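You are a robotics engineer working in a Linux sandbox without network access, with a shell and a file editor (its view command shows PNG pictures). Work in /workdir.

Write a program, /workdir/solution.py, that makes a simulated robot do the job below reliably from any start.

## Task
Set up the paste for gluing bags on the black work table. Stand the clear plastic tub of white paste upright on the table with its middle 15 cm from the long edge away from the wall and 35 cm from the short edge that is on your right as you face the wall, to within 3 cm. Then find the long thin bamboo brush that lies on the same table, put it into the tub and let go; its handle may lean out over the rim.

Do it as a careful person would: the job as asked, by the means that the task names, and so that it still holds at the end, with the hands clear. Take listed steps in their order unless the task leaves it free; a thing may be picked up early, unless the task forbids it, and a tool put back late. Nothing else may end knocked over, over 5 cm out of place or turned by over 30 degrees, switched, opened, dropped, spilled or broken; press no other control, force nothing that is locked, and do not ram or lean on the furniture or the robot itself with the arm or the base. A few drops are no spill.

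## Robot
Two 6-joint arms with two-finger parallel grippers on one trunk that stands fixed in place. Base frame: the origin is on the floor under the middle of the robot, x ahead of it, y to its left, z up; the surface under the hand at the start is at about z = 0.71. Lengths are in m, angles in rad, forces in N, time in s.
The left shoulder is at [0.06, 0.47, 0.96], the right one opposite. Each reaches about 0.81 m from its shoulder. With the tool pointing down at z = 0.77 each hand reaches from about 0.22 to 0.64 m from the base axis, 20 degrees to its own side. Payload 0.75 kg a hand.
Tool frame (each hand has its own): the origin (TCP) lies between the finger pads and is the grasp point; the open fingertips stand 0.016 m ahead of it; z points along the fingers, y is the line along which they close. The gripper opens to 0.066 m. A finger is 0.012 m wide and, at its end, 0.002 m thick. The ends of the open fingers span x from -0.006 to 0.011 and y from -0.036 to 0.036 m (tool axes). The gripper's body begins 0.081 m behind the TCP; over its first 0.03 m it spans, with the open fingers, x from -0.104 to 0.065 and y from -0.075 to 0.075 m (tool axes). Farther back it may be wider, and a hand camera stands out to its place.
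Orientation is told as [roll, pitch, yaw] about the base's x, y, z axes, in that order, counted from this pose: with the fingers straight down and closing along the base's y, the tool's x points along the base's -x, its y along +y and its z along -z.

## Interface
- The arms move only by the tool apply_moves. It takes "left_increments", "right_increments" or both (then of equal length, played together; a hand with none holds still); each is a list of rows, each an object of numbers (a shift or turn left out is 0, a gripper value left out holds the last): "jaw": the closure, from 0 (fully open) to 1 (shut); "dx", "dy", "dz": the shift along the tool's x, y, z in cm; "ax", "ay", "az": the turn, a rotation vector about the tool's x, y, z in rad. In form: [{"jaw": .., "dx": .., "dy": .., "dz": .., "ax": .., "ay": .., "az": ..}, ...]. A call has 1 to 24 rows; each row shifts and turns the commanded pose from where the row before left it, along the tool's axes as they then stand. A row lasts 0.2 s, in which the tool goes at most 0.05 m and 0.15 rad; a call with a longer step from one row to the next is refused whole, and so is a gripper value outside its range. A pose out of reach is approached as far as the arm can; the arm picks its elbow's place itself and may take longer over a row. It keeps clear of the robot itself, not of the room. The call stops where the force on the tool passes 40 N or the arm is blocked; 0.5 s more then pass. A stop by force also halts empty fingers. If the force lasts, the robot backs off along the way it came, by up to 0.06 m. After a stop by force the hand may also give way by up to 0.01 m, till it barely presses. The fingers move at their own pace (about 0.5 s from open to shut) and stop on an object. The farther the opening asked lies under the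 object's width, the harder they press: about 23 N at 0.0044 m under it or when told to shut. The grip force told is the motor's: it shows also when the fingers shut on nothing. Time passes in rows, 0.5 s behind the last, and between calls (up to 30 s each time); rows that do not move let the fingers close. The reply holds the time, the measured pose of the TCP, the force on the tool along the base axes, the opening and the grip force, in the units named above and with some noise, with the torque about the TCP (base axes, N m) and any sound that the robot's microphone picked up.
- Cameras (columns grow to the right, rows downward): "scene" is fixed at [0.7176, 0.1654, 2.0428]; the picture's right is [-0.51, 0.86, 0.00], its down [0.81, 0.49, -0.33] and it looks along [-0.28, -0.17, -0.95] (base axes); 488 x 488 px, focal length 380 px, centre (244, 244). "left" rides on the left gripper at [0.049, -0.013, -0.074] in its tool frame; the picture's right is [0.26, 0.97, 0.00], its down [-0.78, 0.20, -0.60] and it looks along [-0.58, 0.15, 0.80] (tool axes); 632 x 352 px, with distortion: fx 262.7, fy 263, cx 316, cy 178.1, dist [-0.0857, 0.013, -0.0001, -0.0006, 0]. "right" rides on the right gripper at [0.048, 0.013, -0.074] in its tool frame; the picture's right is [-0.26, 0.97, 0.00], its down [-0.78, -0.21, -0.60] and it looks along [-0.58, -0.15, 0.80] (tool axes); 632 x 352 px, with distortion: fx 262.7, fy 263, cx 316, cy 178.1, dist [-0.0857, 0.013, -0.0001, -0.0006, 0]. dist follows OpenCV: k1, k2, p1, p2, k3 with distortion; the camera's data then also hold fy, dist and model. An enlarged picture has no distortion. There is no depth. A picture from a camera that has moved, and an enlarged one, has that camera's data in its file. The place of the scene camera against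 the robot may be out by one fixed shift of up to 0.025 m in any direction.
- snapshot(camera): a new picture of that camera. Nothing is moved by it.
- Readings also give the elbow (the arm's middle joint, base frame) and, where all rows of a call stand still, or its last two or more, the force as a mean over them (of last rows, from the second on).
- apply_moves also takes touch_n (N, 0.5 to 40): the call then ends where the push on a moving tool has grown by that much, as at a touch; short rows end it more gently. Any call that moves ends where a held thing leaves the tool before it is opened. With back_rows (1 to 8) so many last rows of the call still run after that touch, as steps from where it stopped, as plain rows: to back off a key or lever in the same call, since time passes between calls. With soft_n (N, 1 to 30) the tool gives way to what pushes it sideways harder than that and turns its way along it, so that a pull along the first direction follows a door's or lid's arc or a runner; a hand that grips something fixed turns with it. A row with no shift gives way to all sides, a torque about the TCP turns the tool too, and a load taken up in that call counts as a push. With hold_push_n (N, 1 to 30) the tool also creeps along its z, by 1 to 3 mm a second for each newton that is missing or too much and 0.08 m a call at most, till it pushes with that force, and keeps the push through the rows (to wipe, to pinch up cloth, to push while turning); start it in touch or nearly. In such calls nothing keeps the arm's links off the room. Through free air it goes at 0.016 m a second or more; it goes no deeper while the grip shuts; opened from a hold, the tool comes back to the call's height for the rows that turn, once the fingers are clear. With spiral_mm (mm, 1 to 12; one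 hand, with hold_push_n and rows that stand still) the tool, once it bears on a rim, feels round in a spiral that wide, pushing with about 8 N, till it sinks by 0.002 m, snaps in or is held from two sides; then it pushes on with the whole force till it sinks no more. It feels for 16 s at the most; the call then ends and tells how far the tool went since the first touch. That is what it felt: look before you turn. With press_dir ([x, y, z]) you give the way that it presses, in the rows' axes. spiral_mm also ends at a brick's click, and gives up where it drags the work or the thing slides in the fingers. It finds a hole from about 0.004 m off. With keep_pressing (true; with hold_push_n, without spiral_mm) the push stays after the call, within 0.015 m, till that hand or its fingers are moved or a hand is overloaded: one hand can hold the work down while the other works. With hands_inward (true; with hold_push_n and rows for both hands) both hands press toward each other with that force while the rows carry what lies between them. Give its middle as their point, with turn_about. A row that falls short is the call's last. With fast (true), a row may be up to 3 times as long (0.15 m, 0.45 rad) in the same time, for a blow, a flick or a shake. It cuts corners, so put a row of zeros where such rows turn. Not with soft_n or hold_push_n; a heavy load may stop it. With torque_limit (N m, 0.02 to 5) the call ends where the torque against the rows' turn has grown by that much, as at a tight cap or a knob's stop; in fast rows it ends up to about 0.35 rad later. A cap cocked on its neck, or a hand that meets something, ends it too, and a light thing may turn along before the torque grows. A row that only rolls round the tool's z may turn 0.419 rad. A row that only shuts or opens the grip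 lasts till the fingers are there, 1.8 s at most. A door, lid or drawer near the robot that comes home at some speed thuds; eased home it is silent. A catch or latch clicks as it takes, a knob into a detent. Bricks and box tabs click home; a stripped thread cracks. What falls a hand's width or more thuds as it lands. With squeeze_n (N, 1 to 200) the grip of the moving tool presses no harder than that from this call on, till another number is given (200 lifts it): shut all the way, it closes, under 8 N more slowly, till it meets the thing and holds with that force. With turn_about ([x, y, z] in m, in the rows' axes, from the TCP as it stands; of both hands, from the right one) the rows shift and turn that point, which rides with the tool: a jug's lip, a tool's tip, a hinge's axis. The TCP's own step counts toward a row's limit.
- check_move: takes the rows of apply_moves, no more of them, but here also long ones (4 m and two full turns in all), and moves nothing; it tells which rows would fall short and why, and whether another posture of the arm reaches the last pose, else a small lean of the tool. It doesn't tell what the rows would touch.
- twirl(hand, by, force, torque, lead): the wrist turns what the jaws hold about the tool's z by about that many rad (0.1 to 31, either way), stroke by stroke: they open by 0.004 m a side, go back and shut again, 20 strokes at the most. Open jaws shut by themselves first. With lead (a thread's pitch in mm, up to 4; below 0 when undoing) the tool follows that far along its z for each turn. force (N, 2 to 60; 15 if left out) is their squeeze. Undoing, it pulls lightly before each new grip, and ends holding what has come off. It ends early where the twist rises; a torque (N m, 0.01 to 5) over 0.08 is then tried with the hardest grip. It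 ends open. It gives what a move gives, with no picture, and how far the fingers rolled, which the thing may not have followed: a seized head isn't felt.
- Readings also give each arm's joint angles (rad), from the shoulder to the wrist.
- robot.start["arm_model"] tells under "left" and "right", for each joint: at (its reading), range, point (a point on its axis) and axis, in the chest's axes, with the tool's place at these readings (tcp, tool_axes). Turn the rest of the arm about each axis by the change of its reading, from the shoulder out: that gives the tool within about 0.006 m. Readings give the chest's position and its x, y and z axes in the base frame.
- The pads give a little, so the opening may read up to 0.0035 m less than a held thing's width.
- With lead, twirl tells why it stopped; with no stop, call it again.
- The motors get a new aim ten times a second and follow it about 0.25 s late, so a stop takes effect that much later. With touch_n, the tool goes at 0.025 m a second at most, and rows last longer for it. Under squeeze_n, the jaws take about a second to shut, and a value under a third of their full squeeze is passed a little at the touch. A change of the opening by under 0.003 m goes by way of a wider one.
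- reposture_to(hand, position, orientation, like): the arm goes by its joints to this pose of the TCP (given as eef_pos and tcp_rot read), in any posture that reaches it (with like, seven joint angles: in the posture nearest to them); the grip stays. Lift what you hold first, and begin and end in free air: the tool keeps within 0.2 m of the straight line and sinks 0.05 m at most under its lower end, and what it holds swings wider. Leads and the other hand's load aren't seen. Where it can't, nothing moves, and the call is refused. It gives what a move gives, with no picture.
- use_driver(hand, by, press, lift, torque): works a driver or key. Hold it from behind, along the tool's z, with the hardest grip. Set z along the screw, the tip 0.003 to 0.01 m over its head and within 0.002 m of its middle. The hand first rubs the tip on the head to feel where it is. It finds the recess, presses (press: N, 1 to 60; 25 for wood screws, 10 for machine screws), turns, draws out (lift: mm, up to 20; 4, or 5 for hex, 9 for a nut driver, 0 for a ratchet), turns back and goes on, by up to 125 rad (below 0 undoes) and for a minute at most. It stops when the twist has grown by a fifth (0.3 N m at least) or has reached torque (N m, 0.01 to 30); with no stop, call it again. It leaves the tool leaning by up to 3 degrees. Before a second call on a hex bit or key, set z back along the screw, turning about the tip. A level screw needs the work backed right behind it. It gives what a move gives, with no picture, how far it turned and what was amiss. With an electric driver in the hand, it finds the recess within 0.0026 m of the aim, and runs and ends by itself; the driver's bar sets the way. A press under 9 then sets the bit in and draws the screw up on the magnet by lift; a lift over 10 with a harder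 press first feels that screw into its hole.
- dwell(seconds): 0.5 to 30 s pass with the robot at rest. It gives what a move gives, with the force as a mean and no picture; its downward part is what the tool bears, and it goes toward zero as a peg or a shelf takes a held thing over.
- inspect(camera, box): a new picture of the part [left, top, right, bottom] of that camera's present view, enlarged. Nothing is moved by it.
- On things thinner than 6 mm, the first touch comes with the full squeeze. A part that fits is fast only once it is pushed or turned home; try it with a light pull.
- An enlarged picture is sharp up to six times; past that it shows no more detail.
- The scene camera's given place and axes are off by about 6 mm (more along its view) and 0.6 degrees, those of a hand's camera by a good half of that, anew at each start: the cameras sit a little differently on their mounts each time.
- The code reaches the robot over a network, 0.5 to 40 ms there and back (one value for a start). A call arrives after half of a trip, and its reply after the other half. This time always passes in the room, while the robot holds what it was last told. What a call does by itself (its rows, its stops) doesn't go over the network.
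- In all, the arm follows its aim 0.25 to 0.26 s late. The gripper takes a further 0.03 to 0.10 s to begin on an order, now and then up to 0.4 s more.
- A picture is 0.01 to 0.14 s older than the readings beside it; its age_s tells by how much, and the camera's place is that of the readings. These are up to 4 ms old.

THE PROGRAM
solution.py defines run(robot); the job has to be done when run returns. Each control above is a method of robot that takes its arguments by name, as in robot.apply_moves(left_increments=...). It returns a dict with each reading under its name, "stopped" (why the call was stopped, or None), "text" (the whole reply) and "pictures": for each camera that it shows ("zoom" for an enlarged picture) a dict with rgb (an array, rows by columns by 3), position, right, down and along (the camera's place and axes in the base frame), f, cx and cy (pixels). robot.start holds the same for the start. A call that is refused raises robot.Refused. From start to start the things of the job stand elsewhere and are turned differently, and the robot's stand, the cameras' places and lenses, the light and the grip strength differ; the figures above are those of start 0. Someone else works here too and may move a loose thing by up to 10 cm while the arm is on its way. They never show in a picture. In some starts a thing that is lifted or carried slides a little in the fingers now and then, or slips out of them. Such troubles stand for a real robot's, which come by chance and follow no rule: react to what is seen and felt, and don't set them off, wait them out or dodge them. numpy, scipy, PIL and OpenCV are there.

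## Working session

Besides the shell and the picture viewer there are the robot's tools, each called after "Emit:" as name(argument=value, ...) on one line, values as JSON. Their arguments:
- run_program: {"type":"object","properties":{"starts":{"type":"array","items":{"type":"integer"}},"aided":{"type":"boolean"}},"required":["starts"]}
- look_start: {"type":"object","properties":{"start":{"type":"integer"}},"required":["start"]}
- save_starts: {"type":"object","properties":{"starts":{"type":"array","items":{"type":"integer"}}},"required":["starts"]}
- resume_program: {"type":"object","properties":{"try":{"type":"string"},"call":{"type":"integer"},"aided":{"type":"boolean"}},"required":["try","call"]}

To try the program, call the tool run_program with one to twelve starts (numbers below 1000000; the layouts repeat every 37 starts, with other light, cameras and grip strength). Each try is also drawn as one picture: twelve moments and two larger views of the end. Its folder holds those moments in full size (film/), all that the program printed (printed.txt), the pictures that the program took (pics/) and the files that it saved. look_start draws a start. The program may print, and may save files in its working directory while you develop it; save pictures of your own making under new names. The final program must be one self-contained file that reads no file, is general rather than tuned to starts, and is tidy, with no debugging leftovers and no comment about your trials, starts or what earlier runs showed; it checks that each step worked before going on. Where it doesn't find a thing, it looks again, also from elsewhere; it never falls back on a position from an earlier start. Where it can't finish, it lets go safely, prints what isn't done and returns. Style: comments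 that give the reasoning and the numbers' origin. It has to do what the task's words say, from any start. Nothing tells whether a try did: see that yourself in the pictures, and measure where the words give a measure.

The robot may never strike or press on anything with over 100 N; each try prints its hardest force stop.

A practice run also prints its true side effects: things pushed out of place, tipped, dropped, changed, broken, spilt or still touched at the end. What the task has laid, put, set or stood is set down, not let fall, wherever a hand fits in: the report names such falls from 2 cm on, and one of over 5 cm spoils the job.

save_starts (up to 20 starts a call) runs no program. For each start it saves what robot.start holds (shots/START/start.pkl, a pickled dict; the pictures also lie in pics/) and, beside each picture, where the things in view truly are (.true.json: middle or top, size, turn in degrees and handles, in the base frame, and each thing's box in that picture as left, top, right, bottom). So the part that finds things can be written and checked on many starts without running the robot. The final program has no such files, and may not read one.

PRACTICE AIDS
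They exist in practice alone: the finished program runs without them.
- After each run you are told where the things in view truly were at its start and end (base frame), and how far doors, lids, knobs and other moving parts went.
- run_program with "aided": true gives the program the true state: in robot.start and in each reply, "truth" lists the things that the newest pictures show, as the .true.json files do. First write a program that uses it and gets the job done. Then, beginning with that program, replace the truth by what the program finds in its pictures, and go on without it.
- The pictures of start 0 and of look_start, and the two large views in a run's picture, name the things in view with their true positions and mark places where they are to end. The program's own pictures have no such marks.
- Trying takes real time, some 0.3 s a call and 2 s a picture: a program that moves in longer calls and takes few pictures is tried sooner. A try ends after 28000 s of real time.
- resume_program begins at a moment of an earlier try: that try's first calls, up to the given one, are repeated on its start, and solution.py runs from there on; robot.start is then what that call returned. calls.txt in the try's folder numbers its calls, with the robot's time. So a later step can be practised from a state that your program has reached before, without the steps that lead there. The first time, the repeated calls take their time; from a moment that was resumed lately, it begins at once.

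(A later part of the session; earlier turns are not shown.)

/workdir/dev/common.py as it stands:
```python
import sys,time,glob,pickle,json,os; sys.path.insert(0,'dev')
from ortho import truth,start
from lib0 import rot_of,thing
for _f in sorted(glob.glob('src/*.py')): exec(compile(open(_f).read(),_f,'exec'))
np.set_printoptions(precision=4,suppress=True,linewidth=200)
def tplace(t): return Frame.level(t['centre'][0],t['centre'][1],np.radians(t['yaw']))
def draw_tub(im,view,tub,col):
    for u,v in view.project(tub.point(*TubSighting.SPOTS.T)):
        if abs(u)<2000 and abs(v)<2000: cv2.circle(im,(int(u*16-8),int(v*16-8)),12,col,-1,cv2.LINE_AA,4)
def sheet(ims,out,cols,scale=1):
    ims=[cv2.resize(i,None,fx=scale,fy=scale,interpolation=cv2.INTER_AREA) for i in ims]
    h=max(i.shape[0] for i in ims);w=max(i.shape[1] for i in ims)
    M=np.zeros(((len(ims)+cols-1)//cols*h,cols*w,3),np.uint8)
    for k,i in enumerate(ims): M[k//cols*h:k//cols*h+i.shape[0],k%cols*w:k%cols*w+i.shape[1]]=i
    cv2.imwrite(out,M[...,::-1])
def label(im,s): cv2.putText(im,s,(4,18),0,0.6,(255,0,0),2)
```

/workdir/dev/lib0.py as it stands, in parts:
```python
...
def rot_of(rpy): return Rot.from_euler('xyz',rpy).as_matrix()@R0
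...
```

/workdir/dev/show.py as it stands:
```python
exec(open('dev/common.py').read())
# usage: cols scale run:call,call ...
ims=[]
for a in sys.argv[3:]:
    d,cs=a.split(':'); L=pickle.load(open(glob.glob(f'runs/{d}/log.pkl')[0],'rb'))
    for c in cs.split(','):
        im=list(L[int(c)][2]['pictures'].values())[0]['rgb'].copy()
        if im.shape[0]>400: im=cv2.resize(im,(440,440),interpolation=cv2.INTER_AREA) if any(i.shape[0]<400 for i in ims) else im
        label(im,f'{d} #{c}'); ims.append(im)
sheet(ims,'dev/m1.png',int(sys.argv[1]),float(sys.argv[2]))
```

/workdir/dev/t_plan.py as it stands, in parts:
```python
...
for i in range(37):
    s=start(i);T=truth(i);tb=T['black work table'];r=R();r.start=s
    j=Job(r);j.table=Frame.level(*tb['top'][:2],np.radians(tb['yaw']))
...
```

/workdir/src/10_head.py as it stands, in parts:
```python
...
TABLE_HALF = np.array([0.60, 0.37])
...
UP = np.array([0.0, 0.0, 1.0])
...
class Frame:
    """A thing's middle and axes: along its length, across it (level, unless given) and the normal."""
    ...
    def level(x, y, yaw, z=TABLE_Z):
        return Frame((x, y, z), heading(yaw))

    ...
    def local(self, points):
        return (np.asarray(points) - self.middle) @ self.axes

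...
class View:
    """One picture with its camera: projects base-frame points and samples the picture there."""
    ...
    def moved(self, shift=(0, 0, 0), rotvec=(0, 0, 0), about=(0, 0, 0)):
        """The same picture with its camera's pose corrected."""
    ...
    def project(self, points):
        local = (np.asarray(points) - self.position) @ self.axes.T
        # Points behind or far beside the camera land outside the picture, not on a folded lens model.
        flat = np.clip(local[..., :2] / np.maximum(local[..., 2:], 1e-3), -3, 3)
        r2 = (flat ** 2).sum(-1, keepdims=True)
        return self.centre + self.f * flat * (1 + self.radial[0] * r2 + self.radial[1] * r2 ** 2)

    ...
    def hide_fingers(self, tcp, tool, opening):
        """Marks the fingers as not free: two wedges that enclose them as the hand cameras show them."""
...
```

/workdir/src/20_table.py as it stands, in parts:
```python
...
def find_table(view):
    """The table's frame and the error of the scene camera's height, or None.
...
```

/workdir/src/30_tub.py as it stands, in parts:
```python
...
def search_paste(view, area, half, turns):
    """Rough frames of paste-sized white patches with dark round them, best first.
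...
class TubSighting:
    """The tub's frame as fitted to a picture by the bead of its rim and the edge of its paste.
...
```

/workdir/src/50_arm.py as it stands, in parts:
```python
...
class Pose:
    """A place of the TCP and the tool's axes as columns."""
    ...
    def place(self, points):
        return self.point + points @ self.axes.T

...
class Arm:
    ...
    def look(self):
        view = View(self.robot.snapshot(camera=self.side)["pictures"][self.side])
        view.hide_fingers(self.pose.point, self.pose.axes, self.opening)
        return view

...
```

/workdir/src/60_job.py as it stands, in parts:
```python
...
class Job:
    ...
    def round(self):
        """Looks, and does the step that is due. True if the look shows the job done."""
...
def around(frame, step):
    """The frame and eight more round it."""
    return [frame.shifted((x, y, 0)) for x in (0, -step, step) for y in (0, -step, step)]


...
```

View /workdir/runs/007_start11/film.png

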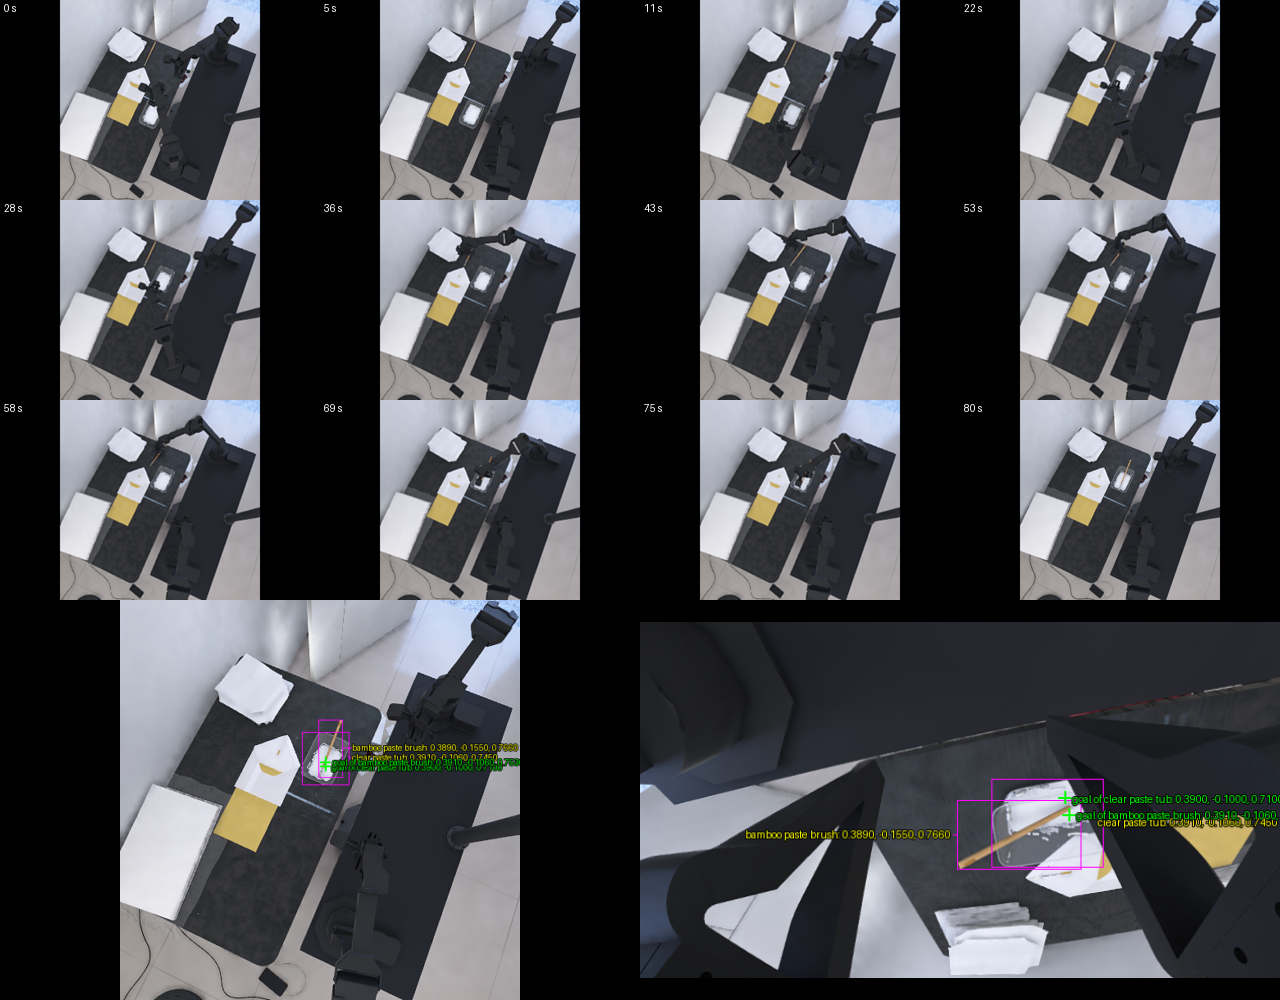

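```bash
cd /workdir && ls -la --time-style=full-iso runs/007_start*/trace.txt runs/006_start0/trace.txt; for r in 0 2 1; do echo == $r; head -62 runs/007_start$r/trace.txt | cut -c1-170 | grep -v -e inspe -e check -e 'snaps scene' | head -$([ $r = 1 ] && echo 14 || echo 50); done
```

```text
-rw-r--r-- 1 agent agent   473 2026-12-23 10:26:16.002178061 +0000 runs/006_start0/trace.txt
-rw-r--r-- 1 agent agent 27743 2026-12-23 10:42:14.183661579 +0000 runs/007_start0/trace.txt
-rw-r--r-- 1 agent agent 10171 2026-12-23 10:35:23.467973860 +0000 runs/007_start1/trace.txt
-rw-r--r-- 1 agent agent  4940 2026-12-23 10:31:07.224611563 +0000 runs/007_start11/trace.txt
-rw-r--r-- 1 agent agent 38035 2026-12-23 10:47:39.829345429 +0000 runs/007_start2/trace.txt
== 0
#1 apply t=1.9 l [0.1203, 0.2197, 1.0189] o=0.066 F=[5.0, -9.3, 3.3]
#2 apply t=3.9 r [0.1227, -0.2164, 1.018] o=0.066 F=[2.9, 11.7, 1.4]
#8 apply t=9.6 l [0.308, 0.2613, 0.912] o=0.066 F=[-10.2, 3.7, -1.2]
#9 snaps left
#10 apply t=11.9 l [0.4003, 0.2688, 0.8187] o=0.066 F=[-11.1, 3.1, 1.9]
#11 snaps left
#12 apply t=13.9 l [0.403, 0.2608, 0.7684] o=0.066 F=[-9.8, 4.1, 5.1]
#13 apply t=14.6 l [0.4021, 0.2595, 0.764] o=0.066 F=[-10.1, 5.4, 4.3]
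#14 snaps left
#15 apply t=16.2 l [0.4032, 0.2575, 0.7644] o=0.0055 F=[-5.8, 4.0, 5.5] | T [0.402, 0.167, 0.745] y-90 t0 z0.71
#16 apply t=17.1 l [0.3993, 0.2599, 0.7737] o=0.0044 F=[8.7, -4.7, -10.4] | T [0.397, 0.17, 0.75] y-91 t3 z0.708
#17 apply t=18.0 l [0.402, 0.2591, 0.7874] o=0.0044 F=[11.1, -5.1, -10.1] | T [0.401, 0.169, 0.765] y-91 t3 z0.723
#18 apply t=21.7 l [0.3974, -0.0516, 0.7975] o=0.0044 F=[-15.6, 20.6, 0.4] | T [0.393, -0.147, 0.779] y-91 t2 z0.741
#19 apply t=22.4 l [0.3958, -0.0556, 0.7888] o=0.0044 F=[-17.1, 23.0, 1.7] | T [0.39, -0.151, 0.771] y-91 t2 z0.732
#20 apply t=23.4 l [0.3945, -0.0556, 0.7679] o=0.0044 F=[-14.9, 21.1, 4.1] | T [0.389, -0.151, 0.749] y-91 t2 z0.709
#21 apply t=24.1 l [0.3971, -0.0591, 0.7674] o=0.0044 F=[1.6, -1.6, 3.1] | T [0.392, -0.155, 0.75] y-91 t1 z0.713
#22 apply t=24.8 l [0.396, -0.0576, 0.765] o=0.0044 F=[3.7, -4.2, 2.1] | T [0.391, -0.153, 0.747] y-91 t1 z0.71
#23 apply t=25.9 l [0.395, -0.0564, 0.7639] o=0.0497 F=[1.0, -0.3, 4.0] | T [0.391, -0.152, 0.745] y-91 t0 z0.71
#24 apply t=27.8 l [0.3937, -0.0319, 0.8373] o=0.0497 F=[-1.3, 1.9, -9.1]
#25 apply t=30.5 l [0.1227, 0.2168, 1.0202] o=0.0657 F=[3.7, -9.1, 2.7]
#30 apply t=35.5 r [0.3775, -0.4995, 0.8384] o=0.066 F=[-9.6, 1.7, 3.1]
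#31 snaps right
#32 apply t=37.9 r [0.4759, -0.422, 0.7755] o=0.0341 F=[3.2, 0.9, 5.2]
#33 snaps right
#34 apply t=39.3 r [0.4705, -0.4316, 0.7403] o=0.0341 F=[4.3, 1.7, 4.6]
#35 apply t=40.0 r [0.4691, -0.4339, 0.7365] o=0.0341 F=[-5.9, 0.0, 4.8]
#36 snaps right
#37 apply t=42.6 r [0.4678, -0.4357, 0.7261] o=0.0338 F=[-0.2, 0.2, 8.4] push
#38 apply t=43.5 r [0.4684, -0.4368, 0.7261] o=0.0202 F=[3.9, 0.8, 7.6]
#39 apply t=44.8 r [0.4685, -0.4369, 0.726] o=0.0198 F=[0.4, 0.2, 11.3] push
#40 apply t=45.7 r [0.469, -0.4381, 0.7258] o=0.0087 F=[-7.2, -2.3, 10.0] | B [0.473, -0.436, 0.716] y-145 t0 z0.71
#41 apply t=47.6 r [0.4612, -0.4387, 0.8381] o=0.0086 F=[-0.1, -0.2, -8.9] | B [0.465, -0.435, 0.828] y-145 t3 z0.819
#42 apply t=50.6 r [0.3894, -0.1018, 0.8737] o=0.0086 F=[-9.3, -10.6, 1.5] | B [0.391, -0.095, 0.869] y-95 t30 z0.799
#43 snaps right
#44 apply t=51.9 r [0.3862, -0.0964, 0.8523] o=0.0086 F=[7.6, 5.7, 1.2] | B [0.389, -0.09, 0.848] y-93 t32 z0.774
#45 snaps right | B [0.389, -0.09, 0.847] y-93 t32 z0.774
#46 apply t=53.5 r [0.3844, -0.0931, 0.8164] o=0.0086 F=[-8.3, -10.5, 4.0] | B [0.387, -0.087, 0.811] y-90 t30 z0.74
#47 apply t=54.3 r [0.387, -0.091, 0.8065] o=0.0086 F=[-10.2, -11.0, 2.6] | B [0.389, -0.085, 0.801] y-89 t30 z0.732
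#48 snaps right
#49 apply t=55.7 r [0.3848, -0.0927, 0.8323] o=0.0086 F=[-0.2, -0.5, -8.9] | B [0.387, -0.087, 0.827] y-90 t29 z0.76
#50 apply t=59.2 r [0.3971, -0.3982, 0.8465] o=0.0086 F=[7.1, 2.5, -6.0] | T [0.383, -0.168, 0.745] y-93 t0 z0.71 | B [0.402, -0.398, 0.837] y178 t1 z0.829
#51 apply t=61.0 r [0.3997, -0.3995, 0.7489] o=0.0086 F=[1.8, 1.3, 5.1] | B [0.406, -0.4, 0.74] y177 t0 z0.733
#52 apply t=61.7 r [0.3998, -0.3997, 0.7477] o=0.0094 F=[2.9, 1.1, 4.1] | B [0.406, -0.4, 0.738] y177 t1 z0.732
#53 apply t=62.6 r [0.3964, -0.4011, 0.7305] o=0.0094 F=[-10.0, -2.1, 7.0] | B [0.402, -0.402, 0.721] y177 t0 z0.714
#54 apply t=63.3 r [0.4001, -0.4004, 0.7285] o=0.0094 F=[-9.5, -1.0, 5.3] | B [0.406, -0.401, 0.719] y176 t0 z0.713
#55 apply t=64.2 r [0.4011, -0.4004, 0.728] o=0.0303 F=[-8.8, -1.6, 7.5] | B [0.406, -0.401, 0.715] y176 t0 z0.709
Looking again: the tub isn't where it was.
#56 apply t=66.1 r [0.4035, -0.4002, 0.8425] o=0.0303 F=[-1.2, 0.7, -8.9]
#57 apply t=68.7 r [0.1196, -0.2219, 1.0091] o=0.066 F=[-0.2, -2.8, -7.2]
== 2
#1 apply t=2.3 l [0.1206, 0.2164, 1.0208] o=0.066 F=[4.3, -13.3, 3.4]
#2 apply t=4.3 r [0.1237, -0.2173, 1.0168] o=0.066 F=[3.6, 11.3, 2.1]
#8 apply t=10.8 l [0.1766, 0.165, 1.0121] o=0.066 F=[-5.6, 13.3, -6.6]
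#9 snaps left
#11 apply t=15.1 l [0.1222, 0.2176, 1.0181] o=0.066 F=[3.9, -12.8, 3.2]
#13 apply t=17.1 r [0.2801, -0.0449, 0.9146] o=0.066 F=[-7.9, -10.5, 1.8]
#14 snaps right
#15 apply t=19.5 r [0.3717, -0.0933, 0.819] o=0.066 F=[-9.1, -9.1, 3.6]
#16 snaps right
#17 apply t=21.5 r [0.3591, -0.069, 0.7706] o=0.066 F=[-8.2, -9.7, 5.9]
#18 apply t=22.2 r [0.3602, -0.0639, 0.7668] o=0.066 F=[-1.1, -0.7, 5.7]
#19 apply t=23.0 r [0.3583, -0.064, 0.7649] o=0.066 F=[-0.4, -2.0, 4.8]
#20 snaps right
#21 apply t=24.5 r [0.3575, -0.063, 0.7643] o=0.0046 F=[-2.8, -4.0, 4.8] | T [0.364, 0.033, 0.745] y-90 t0 z0.71
#22 apply t=25.4 r [0.3546, -0.0659, 0.7714] o=0.004 F=[8.9, 10.1, -7.7] | T [0.361, 0.029, 0.749] y-91 t3 z0.708
#23 apply t=26.3 r [0.3542, -0.0675, 0.7804] o=0.004 F=[7.2, 8.7, -10.9] | T [0.361, 0.027, 0.756] y-90 t4 z0.714
#24 apply t=27.0 r [0.3571, -0.0648, 0.7896] o=0.004 F=[11.4, 13.7, -9.9] | T [0.365, 0.03, 0.767] y-91 t3 z0.727
#25 apply t=29.0 r [0.3847, -0.1951, 0.7957] o=0.004 F=[11.3, 7.7, -10.9] | T [0.391, -0.103, 0.774] y-90 t4 z0.731
#26 apply t=29.7 r [0.3852, -0.198, 0.7954] o=0.004 F=[2.5, 2.2, -7.5] | T [0.392, -0.106, 0.773] y-90 t4 z0.73
#27 apply t=30.4 r [0.3859, -0.1978, 0.7959] o=0.004 F=[2.5, 1.0, -0.7] | T [0.392, -0.106, 0.773] y-90 t3 z0.731
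#28 apply t=31.2 r [0.3876, -0.1987, 0.7953] o=0.004 F=[-10.0, -6.3, 3.8] | T [0.394, -0.107, 0.772] y-90 t4 z0.729
#29 apply t=32.1 r [0.3855, -0.1985, 0.7901] o=0.004 F=[-8.1, -5.9, 3.0] | T [0.392, -0.107, 0.767] y-90 t4 z0.723
#30 apply t=33.0 r [0.3867, -0.1968, 0.772] o=0.004 F=[-9.1, -5.4, 9.9] | T [0.393, -0.106, 0.749] y-89 t3 z0.707
#31 apply t=33.7 r [0.3882, -0.1957, 0.7681] o=0.0044 F=[-8.2, -6.8, 11.4] | T [0.394, -0.104, 0.747] y-89 t2 z0.708
#32 apply t=34.5 r [0.3879, -0.1953, 0.7668] o=0.0044 F=[-2.5, -0.1, 9.1] | T [0.394, -0.104, 0.747] y-89 t2 z0.709
#33 apply t=35.5 r [0.387, -0.1972, 0.7665] o=0.0048 F=[-6.3, -1.5, 8.9] | T [0.394, -0.106, 0.747] y-89 t2 z0.709
#34 apply t=36.4 r [0.3842, -0.201, 0.7599] o=0.0497 F=[1.3, 1.0, 3.0] | T [0.392, -0.106, 0.745] y-89 t0 z0.71
#35 apply t=38.3 r [0.3819, -0.224, 0.8496] o=0.0497 F=[0.0, 1.7, -9.3]
#36 apply t=40.4 r [0.1206, -0.2187, 1.0129] o=0.0658 F=[0.6, 2.9, -6.8]
#41 apply t=44.6 r [0.3473, -0.3243, 0.8388] o=0.0658 F=[-9.1, -5.0, 3.3]
#42 snaps right
#43 apply t=46.8 r [0.4563, -0.3112, 0.7781] o=0.0339 F=[1.5, 2.4, 4.8]
#44 snaps right
#45 apply t=48.2 r [0.4495, -0.3097, 0.74] o=0.0339 F=[-1.7, -1.7, 5.6]
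#46 apply t=48.9 r [0.4485, -0.3081, 0.7379] o=0.0339 F=[3.5, -0.4, 4.8]
#47 snaps right
#48 apply t=51.5 r [0.4471, -0.3083, 0.7277] o=0.0339 F=[2.4, 1.0, 10.2] push
#49 apply t=52.4 r [0.4477, -0.3125, 0.727] o=0.0205 F=[7.2, -0.3, 11.5] | B [0.457, -0.308, 0.715] y-171 t0 z0.709
#50 apply t=53.7 r [0.4477, -0.3125, 0.727] o=0.0205 F=[2.9, -3.1, 8.7] push
#51 apply t=54.6 r [0.4466, -0.3099, 0.7273] o=0.0084 F=[-2.4, -2.7, 6.4] | B [0.456, -0.306, 0.715] y-173 t1 z0.71
#52 apply t=56.6 r [0.4385, -0.3104, 0.8413] o=0.0084 F=[1.0, 0.0, -8.8] | B [0.449, -0.306, 0.828] y-172 t3 z0.818
#53 apply t=59.9 r [0.3882, -0.0695, 0.8809] o=0.0084 F=[-9.7, -11.6, 2.0] | B [0.387, -0.048, 0.879] y-89 t27 z0.814
#54 snaps right
#55 apply t=61.2 r [0.3945, -0.0717, 0.8645] o=0.0084 F=[0.9, 1.4, 4.8] | B [0.395, -0.051, 0.864] y-89 t31 z0.792
#56 snaps right | B [0.395, -0.051, 0.863] y-89 t31 z0.792
#57 apply t=63.1 r [0.3859, -0.0632, 0.8051] o=0.0084 F=[-9.0, -11.1, 3.7] | B [0.386, -0.043, 0.803] y-88 t28 z0.738
#58 apply t=63.8 r [0.3854, -0.0598, 0.8012] o=0.0084 F=[-7.9, -9.1, 4.0] | B [0.386, -0.04, 0.799] y-88 t27 z0.734
#59 snaps right
#60 apply t=65.3 r [0.3832, -0.0617, 0.837] o=0.0084 F=[0.9, 0.3, -8.8] | B [0.382, -0.04, 0.834] y-88 t26 z0.773
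#61 apply t=68.8 r [0.394, -0.3669, 0.8495] o=0.0084 F=[11.6, 3.1, -7.9] | B [0.407, -0.364, 0.836] y-179 t3 z0.824
== 1
#1 apply t=1.5 l [0.1223, 0.2178, 1.0188] o=0.066 F=[2.7, -11.5, 4.8]
#2 apply t=3.2 r [0.122, -0.219, 1.0194] o=0.066 F=[3.5, 9.7, 5.1]
#8 apply t=9.7 l [0.3537, 0.1476, 0.9121] o=0.066 F=[-9.0, 7.2, 1.8]
#9 snaps left
#10 apply t=12.0 l [0.4596, 0.1854, 0.8243] o=0.066 F=[-14.7, 5.9, 2.8]
#11 snaps left
#12 apply t=13.9 l [0.4668, 0.1735, 0.7744] o=0.066 F=[-12.4, 7.6, 5.3]
#13 apply t=14.7 l [0.4689, 0.1683, 0.7727] o=0.066 F=[-1.9, 1.8, 5.6]
#14 apply t=15.4 l [0.4678, 0.1687, 0.7706] o=0.066 F=[3.7, -1.4, 5.0]
#15 snaps left
Looking again: the tub isn't where it was.
#16 apply t=17.5 l [0.4618, 0.1942, 0.8445] o=0.066 F=[1.6, -1.2, -7.6]
#17 apply t=20.0 l [0.1217, 0.2215, 1.0133] o=0.066 F=[0.4, -0.7, -7.9]
#22 apply t=24.5 l [0.3657, 0.145, 0.9116] o=0.066 F=[-10.7, 9.0, 0.9]
```

```bash
cd /workdir && cat > dev/t_look.py <<'EOF'
exec(open('dev/common.py').read())
# usage: run:call,call ...   replays hand sightings of the tub from the true frame
def hand_view(L,c):
    h=L[c][1]['camera'];last=[l[2] for l in L[:c] if 'left_opening' in l[2]][-1]
    v=View(L[c][2]['pictures'][h]);P=Pose(last[h+'_eef_pos'],rot_of(last[h+'_tcp_rot']))
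    v.hide_fingers(P.point,P.axes,last[h+'_opening']);return v,P
def last_truth(L,c,name):
    for l in L[c::-1]:
        for t in l[2].get('truth',[]) or []:
            if t['name']==name: return t
if __name__=='__main__':
  ims=[]
  for a in sys.argv[1:]:
    d,cs=a.split(':'); L=pickle.load(open(f'runs/{d}/log.pkl','rb'))
    for c in map(int,cs.split(',')):
        v,P=hand_view(L,c);t=tplace(last_truth(L,c,'clear paste tub'))
        R=search_paste(v,t,(0.03,0.03),np.radians(np.arange(-15,16,7.5)))+around(t,0.02)
        S=[TubSighting(v,r,P.point) for r in R];b=max(S,key=lambda s:s.score)
        print(d,c,((b.tub.middle-t.middle)*1000).round(0),np.degrees(b.tub.yaw-t.yaw).round(1),np.degrees(b.tilt[:2]).round(1),b.score,round(b.share,2),[int(s.score) for s in S])
        im=(np.clip(v.rgb/255,0,1)**0.7*255*(0.7+0.3*v.free[...,None])).astype(np.uint8);draw_tub(im,b.view,b.tub,(0,255,0));label(im,f'{d} #{c} {b.share:.2f}');ims.append(im)
  sheet(ims,'dev/m1.png',3,0.95)
EOF
python3 dev/t_look.py 007_start0:43,45,48 007_start2:54,56,59 007_start1:9,11,15 007_start11:14,61,64; python3 dev/show.py 2 1 007_start2:4,5,9,14 >/dev/null; cp dev/m1.png dev/m2.png;  python3 dev/t_look.py 007_start0:43,45,48 007_start2:54,56,59 007_start1:9,11,15 007_start11:14,61,64 >/dev/null; sed -n 1,14p runs/007_start2/trace.txt | cut -c1-100
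```

```text
007_start0 43 [-7.  4. -3.] 0.3 [-1.9  4.6] 32 0.8 [32, 31, 32, 32, 11, 18, 31, 31, 30]
007_start0 45 [-1. 11. -1.] 3.5 [1.  3.3] 25 0.52 [22, 19, 25, 16, 15, 25, 19, 16, 23]
007_start0 48 [-3. 13. -3.] 0.4 [-0.6  3.4] 29 0.36 [21, 22, 27, 25, 25, 29, 21, 19, 25]
007_start2 54 [ -8. -15.  -6.] -3.6 [-3.7  2.3] 39 0.88 [34, 36, 35, 39, 23, 23, 37, 35, 39]
007_start2 56 [ 3. -8.  3.] 0.3 [ 0.8 -0.1] 29 0.68 [29, 27, 28, 26, 25, 19, 27, 25, 29]
007_start2 59 [ 2. -1.  2.] -2.3 [0.2 1.1] 28 0.32 [28, 25, 26, 28, 25, 27, 27, 24, 24]
007_start1 9 [ 5. -2.  4.] -0.5 [ 0.2 -0.9] 82 0.97 [80, 80, 80, 80, 82, 79, 80, 80, 80, 80]
007_start1 11 [7. 3. 3.] -0.9 [0.8 0.9] 55 1.0 [54, 54, 54, 51, 52, 51, 55, 55, 55]
007_start1 15 [9. 4. 8.] -1.1 [-0.6  1.4] 40 0.4 [40, 40, 40, 32, 32, 40, 40, 40, 40]
007_start11 14 [ 8. -3. -3.] -1.8 [ 0.1 -0.4] 49 0.68 [46, 44, 45, 42, 41, 42, 25, 49, 46, 45]
007_start11 61 [ 2. -5. -2.] -1.4 [3.2 0.8] 54 0.93 [54, 50, 14, 51, 51, 14, 52, 48, 12]
007_start11 64 [ 3. -7. -1.] -1.0 [ 1.5 -0.7] 39 1.0 [37, 37, 15, 38, 38, 14, 39, 37, 14]
#1 apply t=2.3 l [0.1206, 0.2164, 1.0208] o=0.066 F=[4.3, -13.3, 3.4]
#2 apply t=4.3 r [0.1237, -0.2173, 1.0168] o=0.066 F=[3.6, 11.3, 2.1]
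#3 snaps scene
#4 snaps scene
#5 inspe
#6 inspe
#7 inspe
#8 apply t=10.8 l [0.1766, 0.165, 1.0121] o=0.066 F=[-5.6, 13.3, -6.6]
#9 snaps left
#10 inspe
#11 apply t=15.1 l [0.1222, 0.2176, 1.0181] o=0.066 F=[3.9, -12.8, 3.2]
#12 check every row is in reach
#13 apply t=17.1 r [0.2801, -0.0449, 0.9146] o=0.066 F=[-7.9, -10.5, 1.8]
#14 snaps right
```

View /workdir/dev/m1.png

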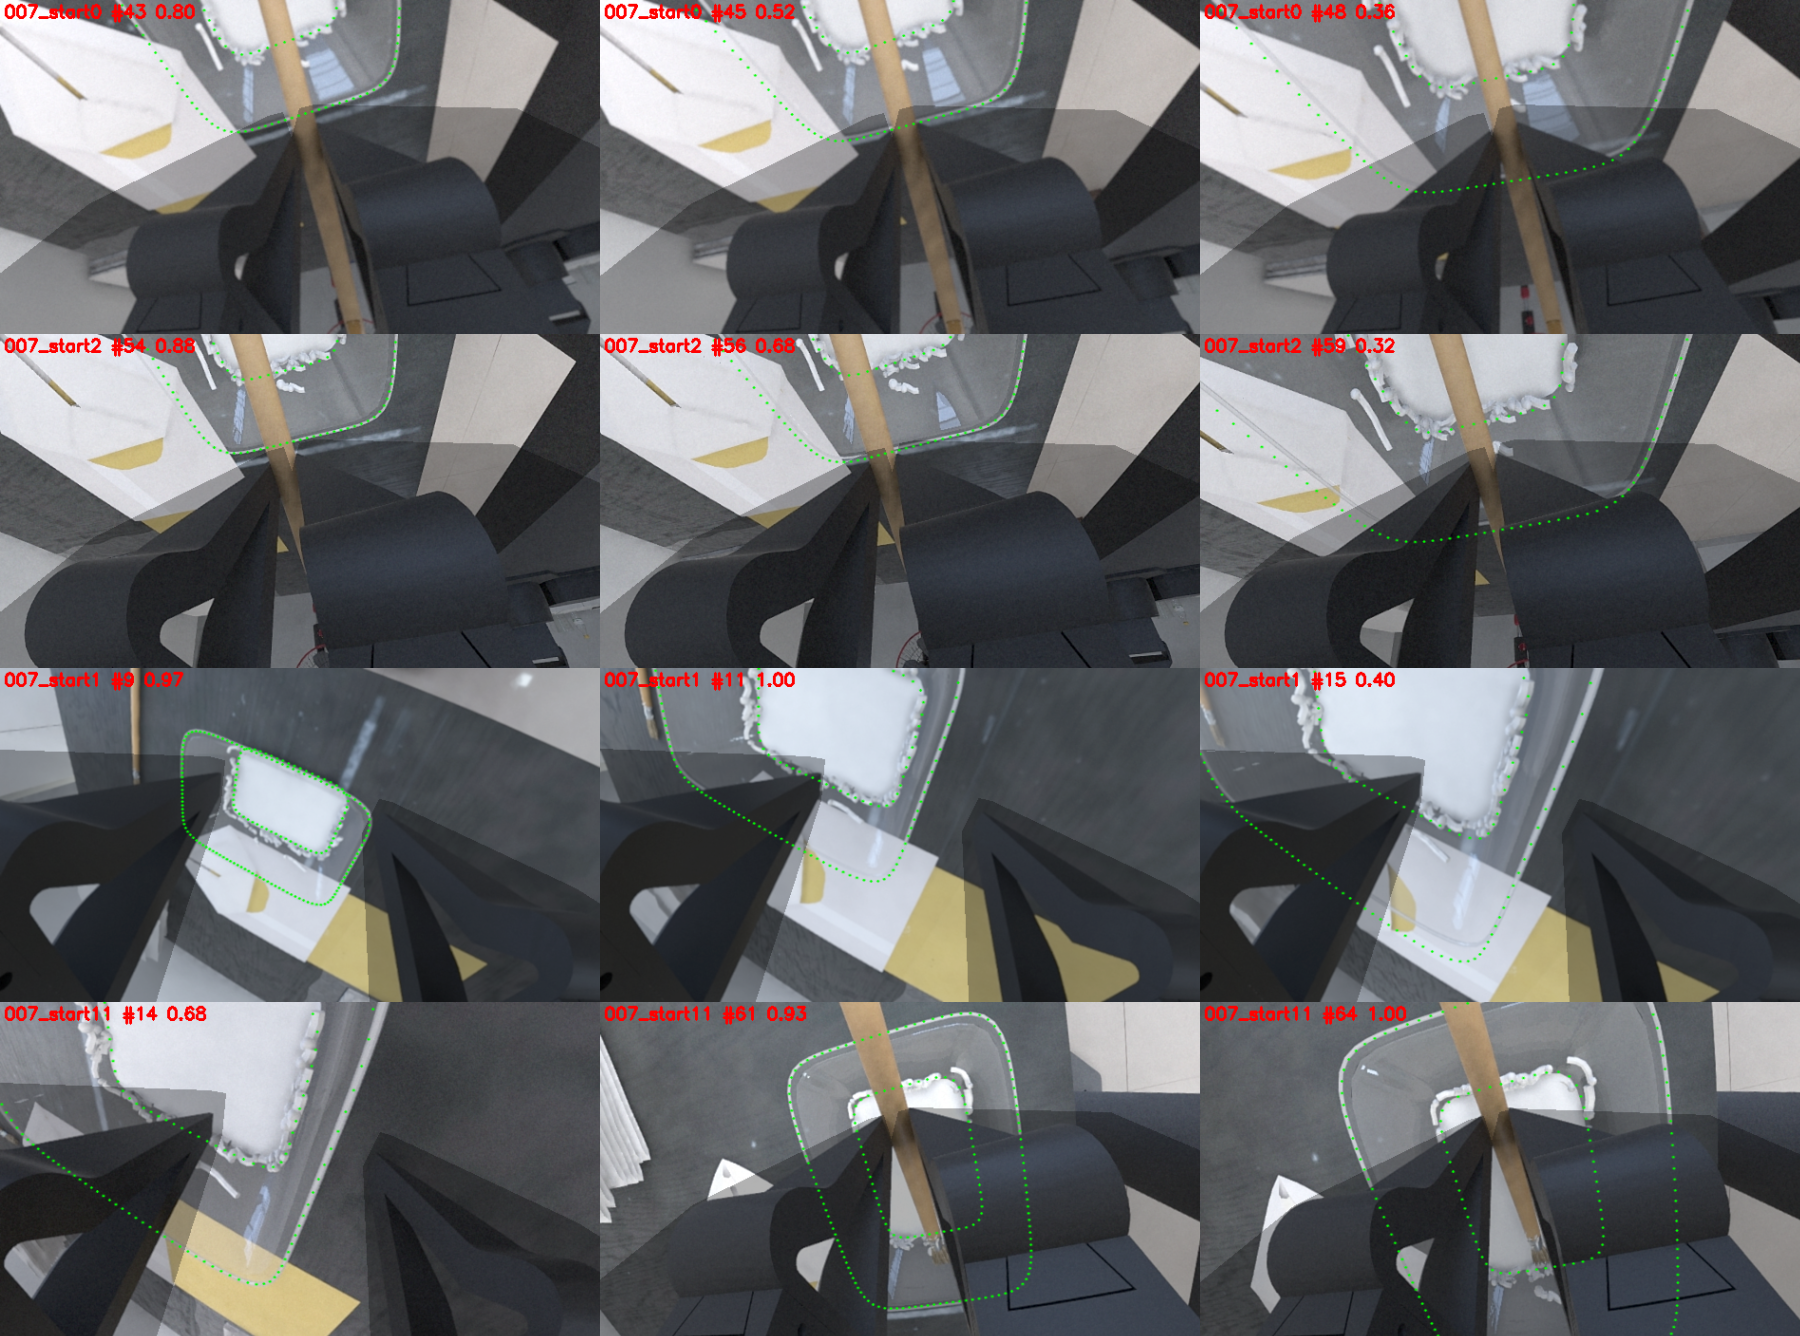

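```bash
cd /workdir && cat > dev/q.py <<'EOF'
import sys; sys.argv=sys.argv[:1]
exec(open('dev/t_look.py').read().replace("__name__=='__main__'","False"))
ims=[]
for d,c in (('007_start0',9),('007_start0',33),('007_start0',43),('007_start2',14),('007_start2',44),('007_start2',54),('007_start1',9),('007_start11',34),('007_start11',61)):
    L=pickle.load(open(f'runs/{d}/log.pkl','rb'));v,P=hand_view(L,c)
    h=L[c][1]['camera'];o=[l[2] for l in L[:c] if 'left_opening' in l[2]][-1][h+'_opening']
    im=(np.clip(v.rgb/255,0,1)**0.5*255).astype(np.uint8)
    for side in (-1,1):
        pts=[(x,side*(o/2+y),z) for z,w,t in ((0.019,0.009,0.005),(-0.055,0.030,0.027)) for x in (-w,w) for y in (-0.002,t)]
        px=v.project(P.place(np.array(pts)));cv2.polylines(im,[cv2.convexHull(px.astype(np.int32))],True,(255,0,0))
    ims.append(im)
sheet(ims,'dev/m1.png',3,0.9)
ims=[]
for d in ('007_start0','007_start2','007_start1','007_start11'):
    L=pickle.load(open(f'runs/{d}/log.pkl','rb'));n=0
    for c,l in enumerate(L):
        if l[0]=='inspect' and L[c-1][0]=='snapshot' and L[c-1][1]['camera']=='scene' and n<3:
            n+=1
            sv=View(L[c-1][2]['pictures']['scene']);tb,dz=find_table(sv);v=View(l[2]['pictures']['zoom']).moved(dz*UP)
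            R=search_paste(sv.moved(dz*UP),tb,TABLE_HALF,np.radians(np.arange(0,180,10)))
            S=[TubSighting(v,r) for r in around(R[0],0.01)];b=max(S,key=lambda s:s.score)
            T=last_truth(L,c,'black work table');TP=Frame.level(*T['top'][:2],np.radians(T['yaw']))
            print(d,c,l[2]['pictures']['zoom']['rgb'].shape,((tb.local(b.tub.middle)-TP.local(tplace(last_truth(L,c,'clear paste tub')).middle))*1000).round(1),b.score,round(b.share,2),[int(s.score) for s in S])
            if n==1:
                im=(np.clip(v.rgb/255,0,1)**0.7*255).astype(np.uint8);draw_tub(im,b.view,b.tub,(0,255,0));label(im,f'{d} #{c} {b.share:.2f}');ims.append(im)
sheet(ims,'dev/m2.png',4,0.9)
EOF
python3 dev/q.py
```

```text
007_start0 5 (488, 488, 3) [-0.  -3.3  0. ] 127 0.68 [85, 94, 90, 62, 48, 64, 127, 117, 107]
007_start0 27 (488, 488, 3) [ 2.  -2.4  0. ] 169 1.0 [167, 168, 169, 168, 167, 167, 167, 167, 165]
007_start0 59 (488, 488, 3) [ 1.7 -1.9  0. ] 171 1.0 [171, 169, 169, 162, 171, 169, 169, 169, 169]
007_start2 5 (488, 488, 3) [ 0.5  5.1 -0. ] 61 0.08 [52, 59, 43, 54, 60, 58, 50, 61, 52]
007_start2 38 (488, 488, 3) [-0.1 -0.5 -0. ] 145 0.99 [45, 61, 142, 74, 60, 145, 49, 75, 80]
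007_start2 70 (488, 488, 3) [-1.   0.6 -0. ] 140 0.95 [41, 71, 79, 66, 140, 46, 44, 44, 129]
007_start1 5 (488, 488, 3) [-2.  -1.9 -0. ] 147 0.91 [140, 144, 142, 144, 109, 144, 143, 104, 147]
007_start1 19 (488, 488, 3) [-2.  -1.9 -0. ] 147 0.93 [109, 112, 147, 144, 142, 144, 136, 143, 146]
007_start1 32 (488, 488, 3) [-2.1 -1.9 -0. ] 147 0.91 [135, 117, 142, 138, 110, 147, 146, 143, 143]
007_start11 5 (488, 488, 3) [-3.1 -1.6 -0. ] 150 0.99 [144, 147, 143, 146, 141, 141, 143, 150, 144]
007_start11 28 (488, 488, 3) [-1.6 -0.4 -0. ] 167 1.0 [156, 164, 142, 142, 167, 146, 161, 161, 160]
007_start11 42 (488, 488, 3) [-1.8 -0.5 -0. ] 160 0.94 [143, 147, 155, 142, 160, 143, 153, 160, 159]
```

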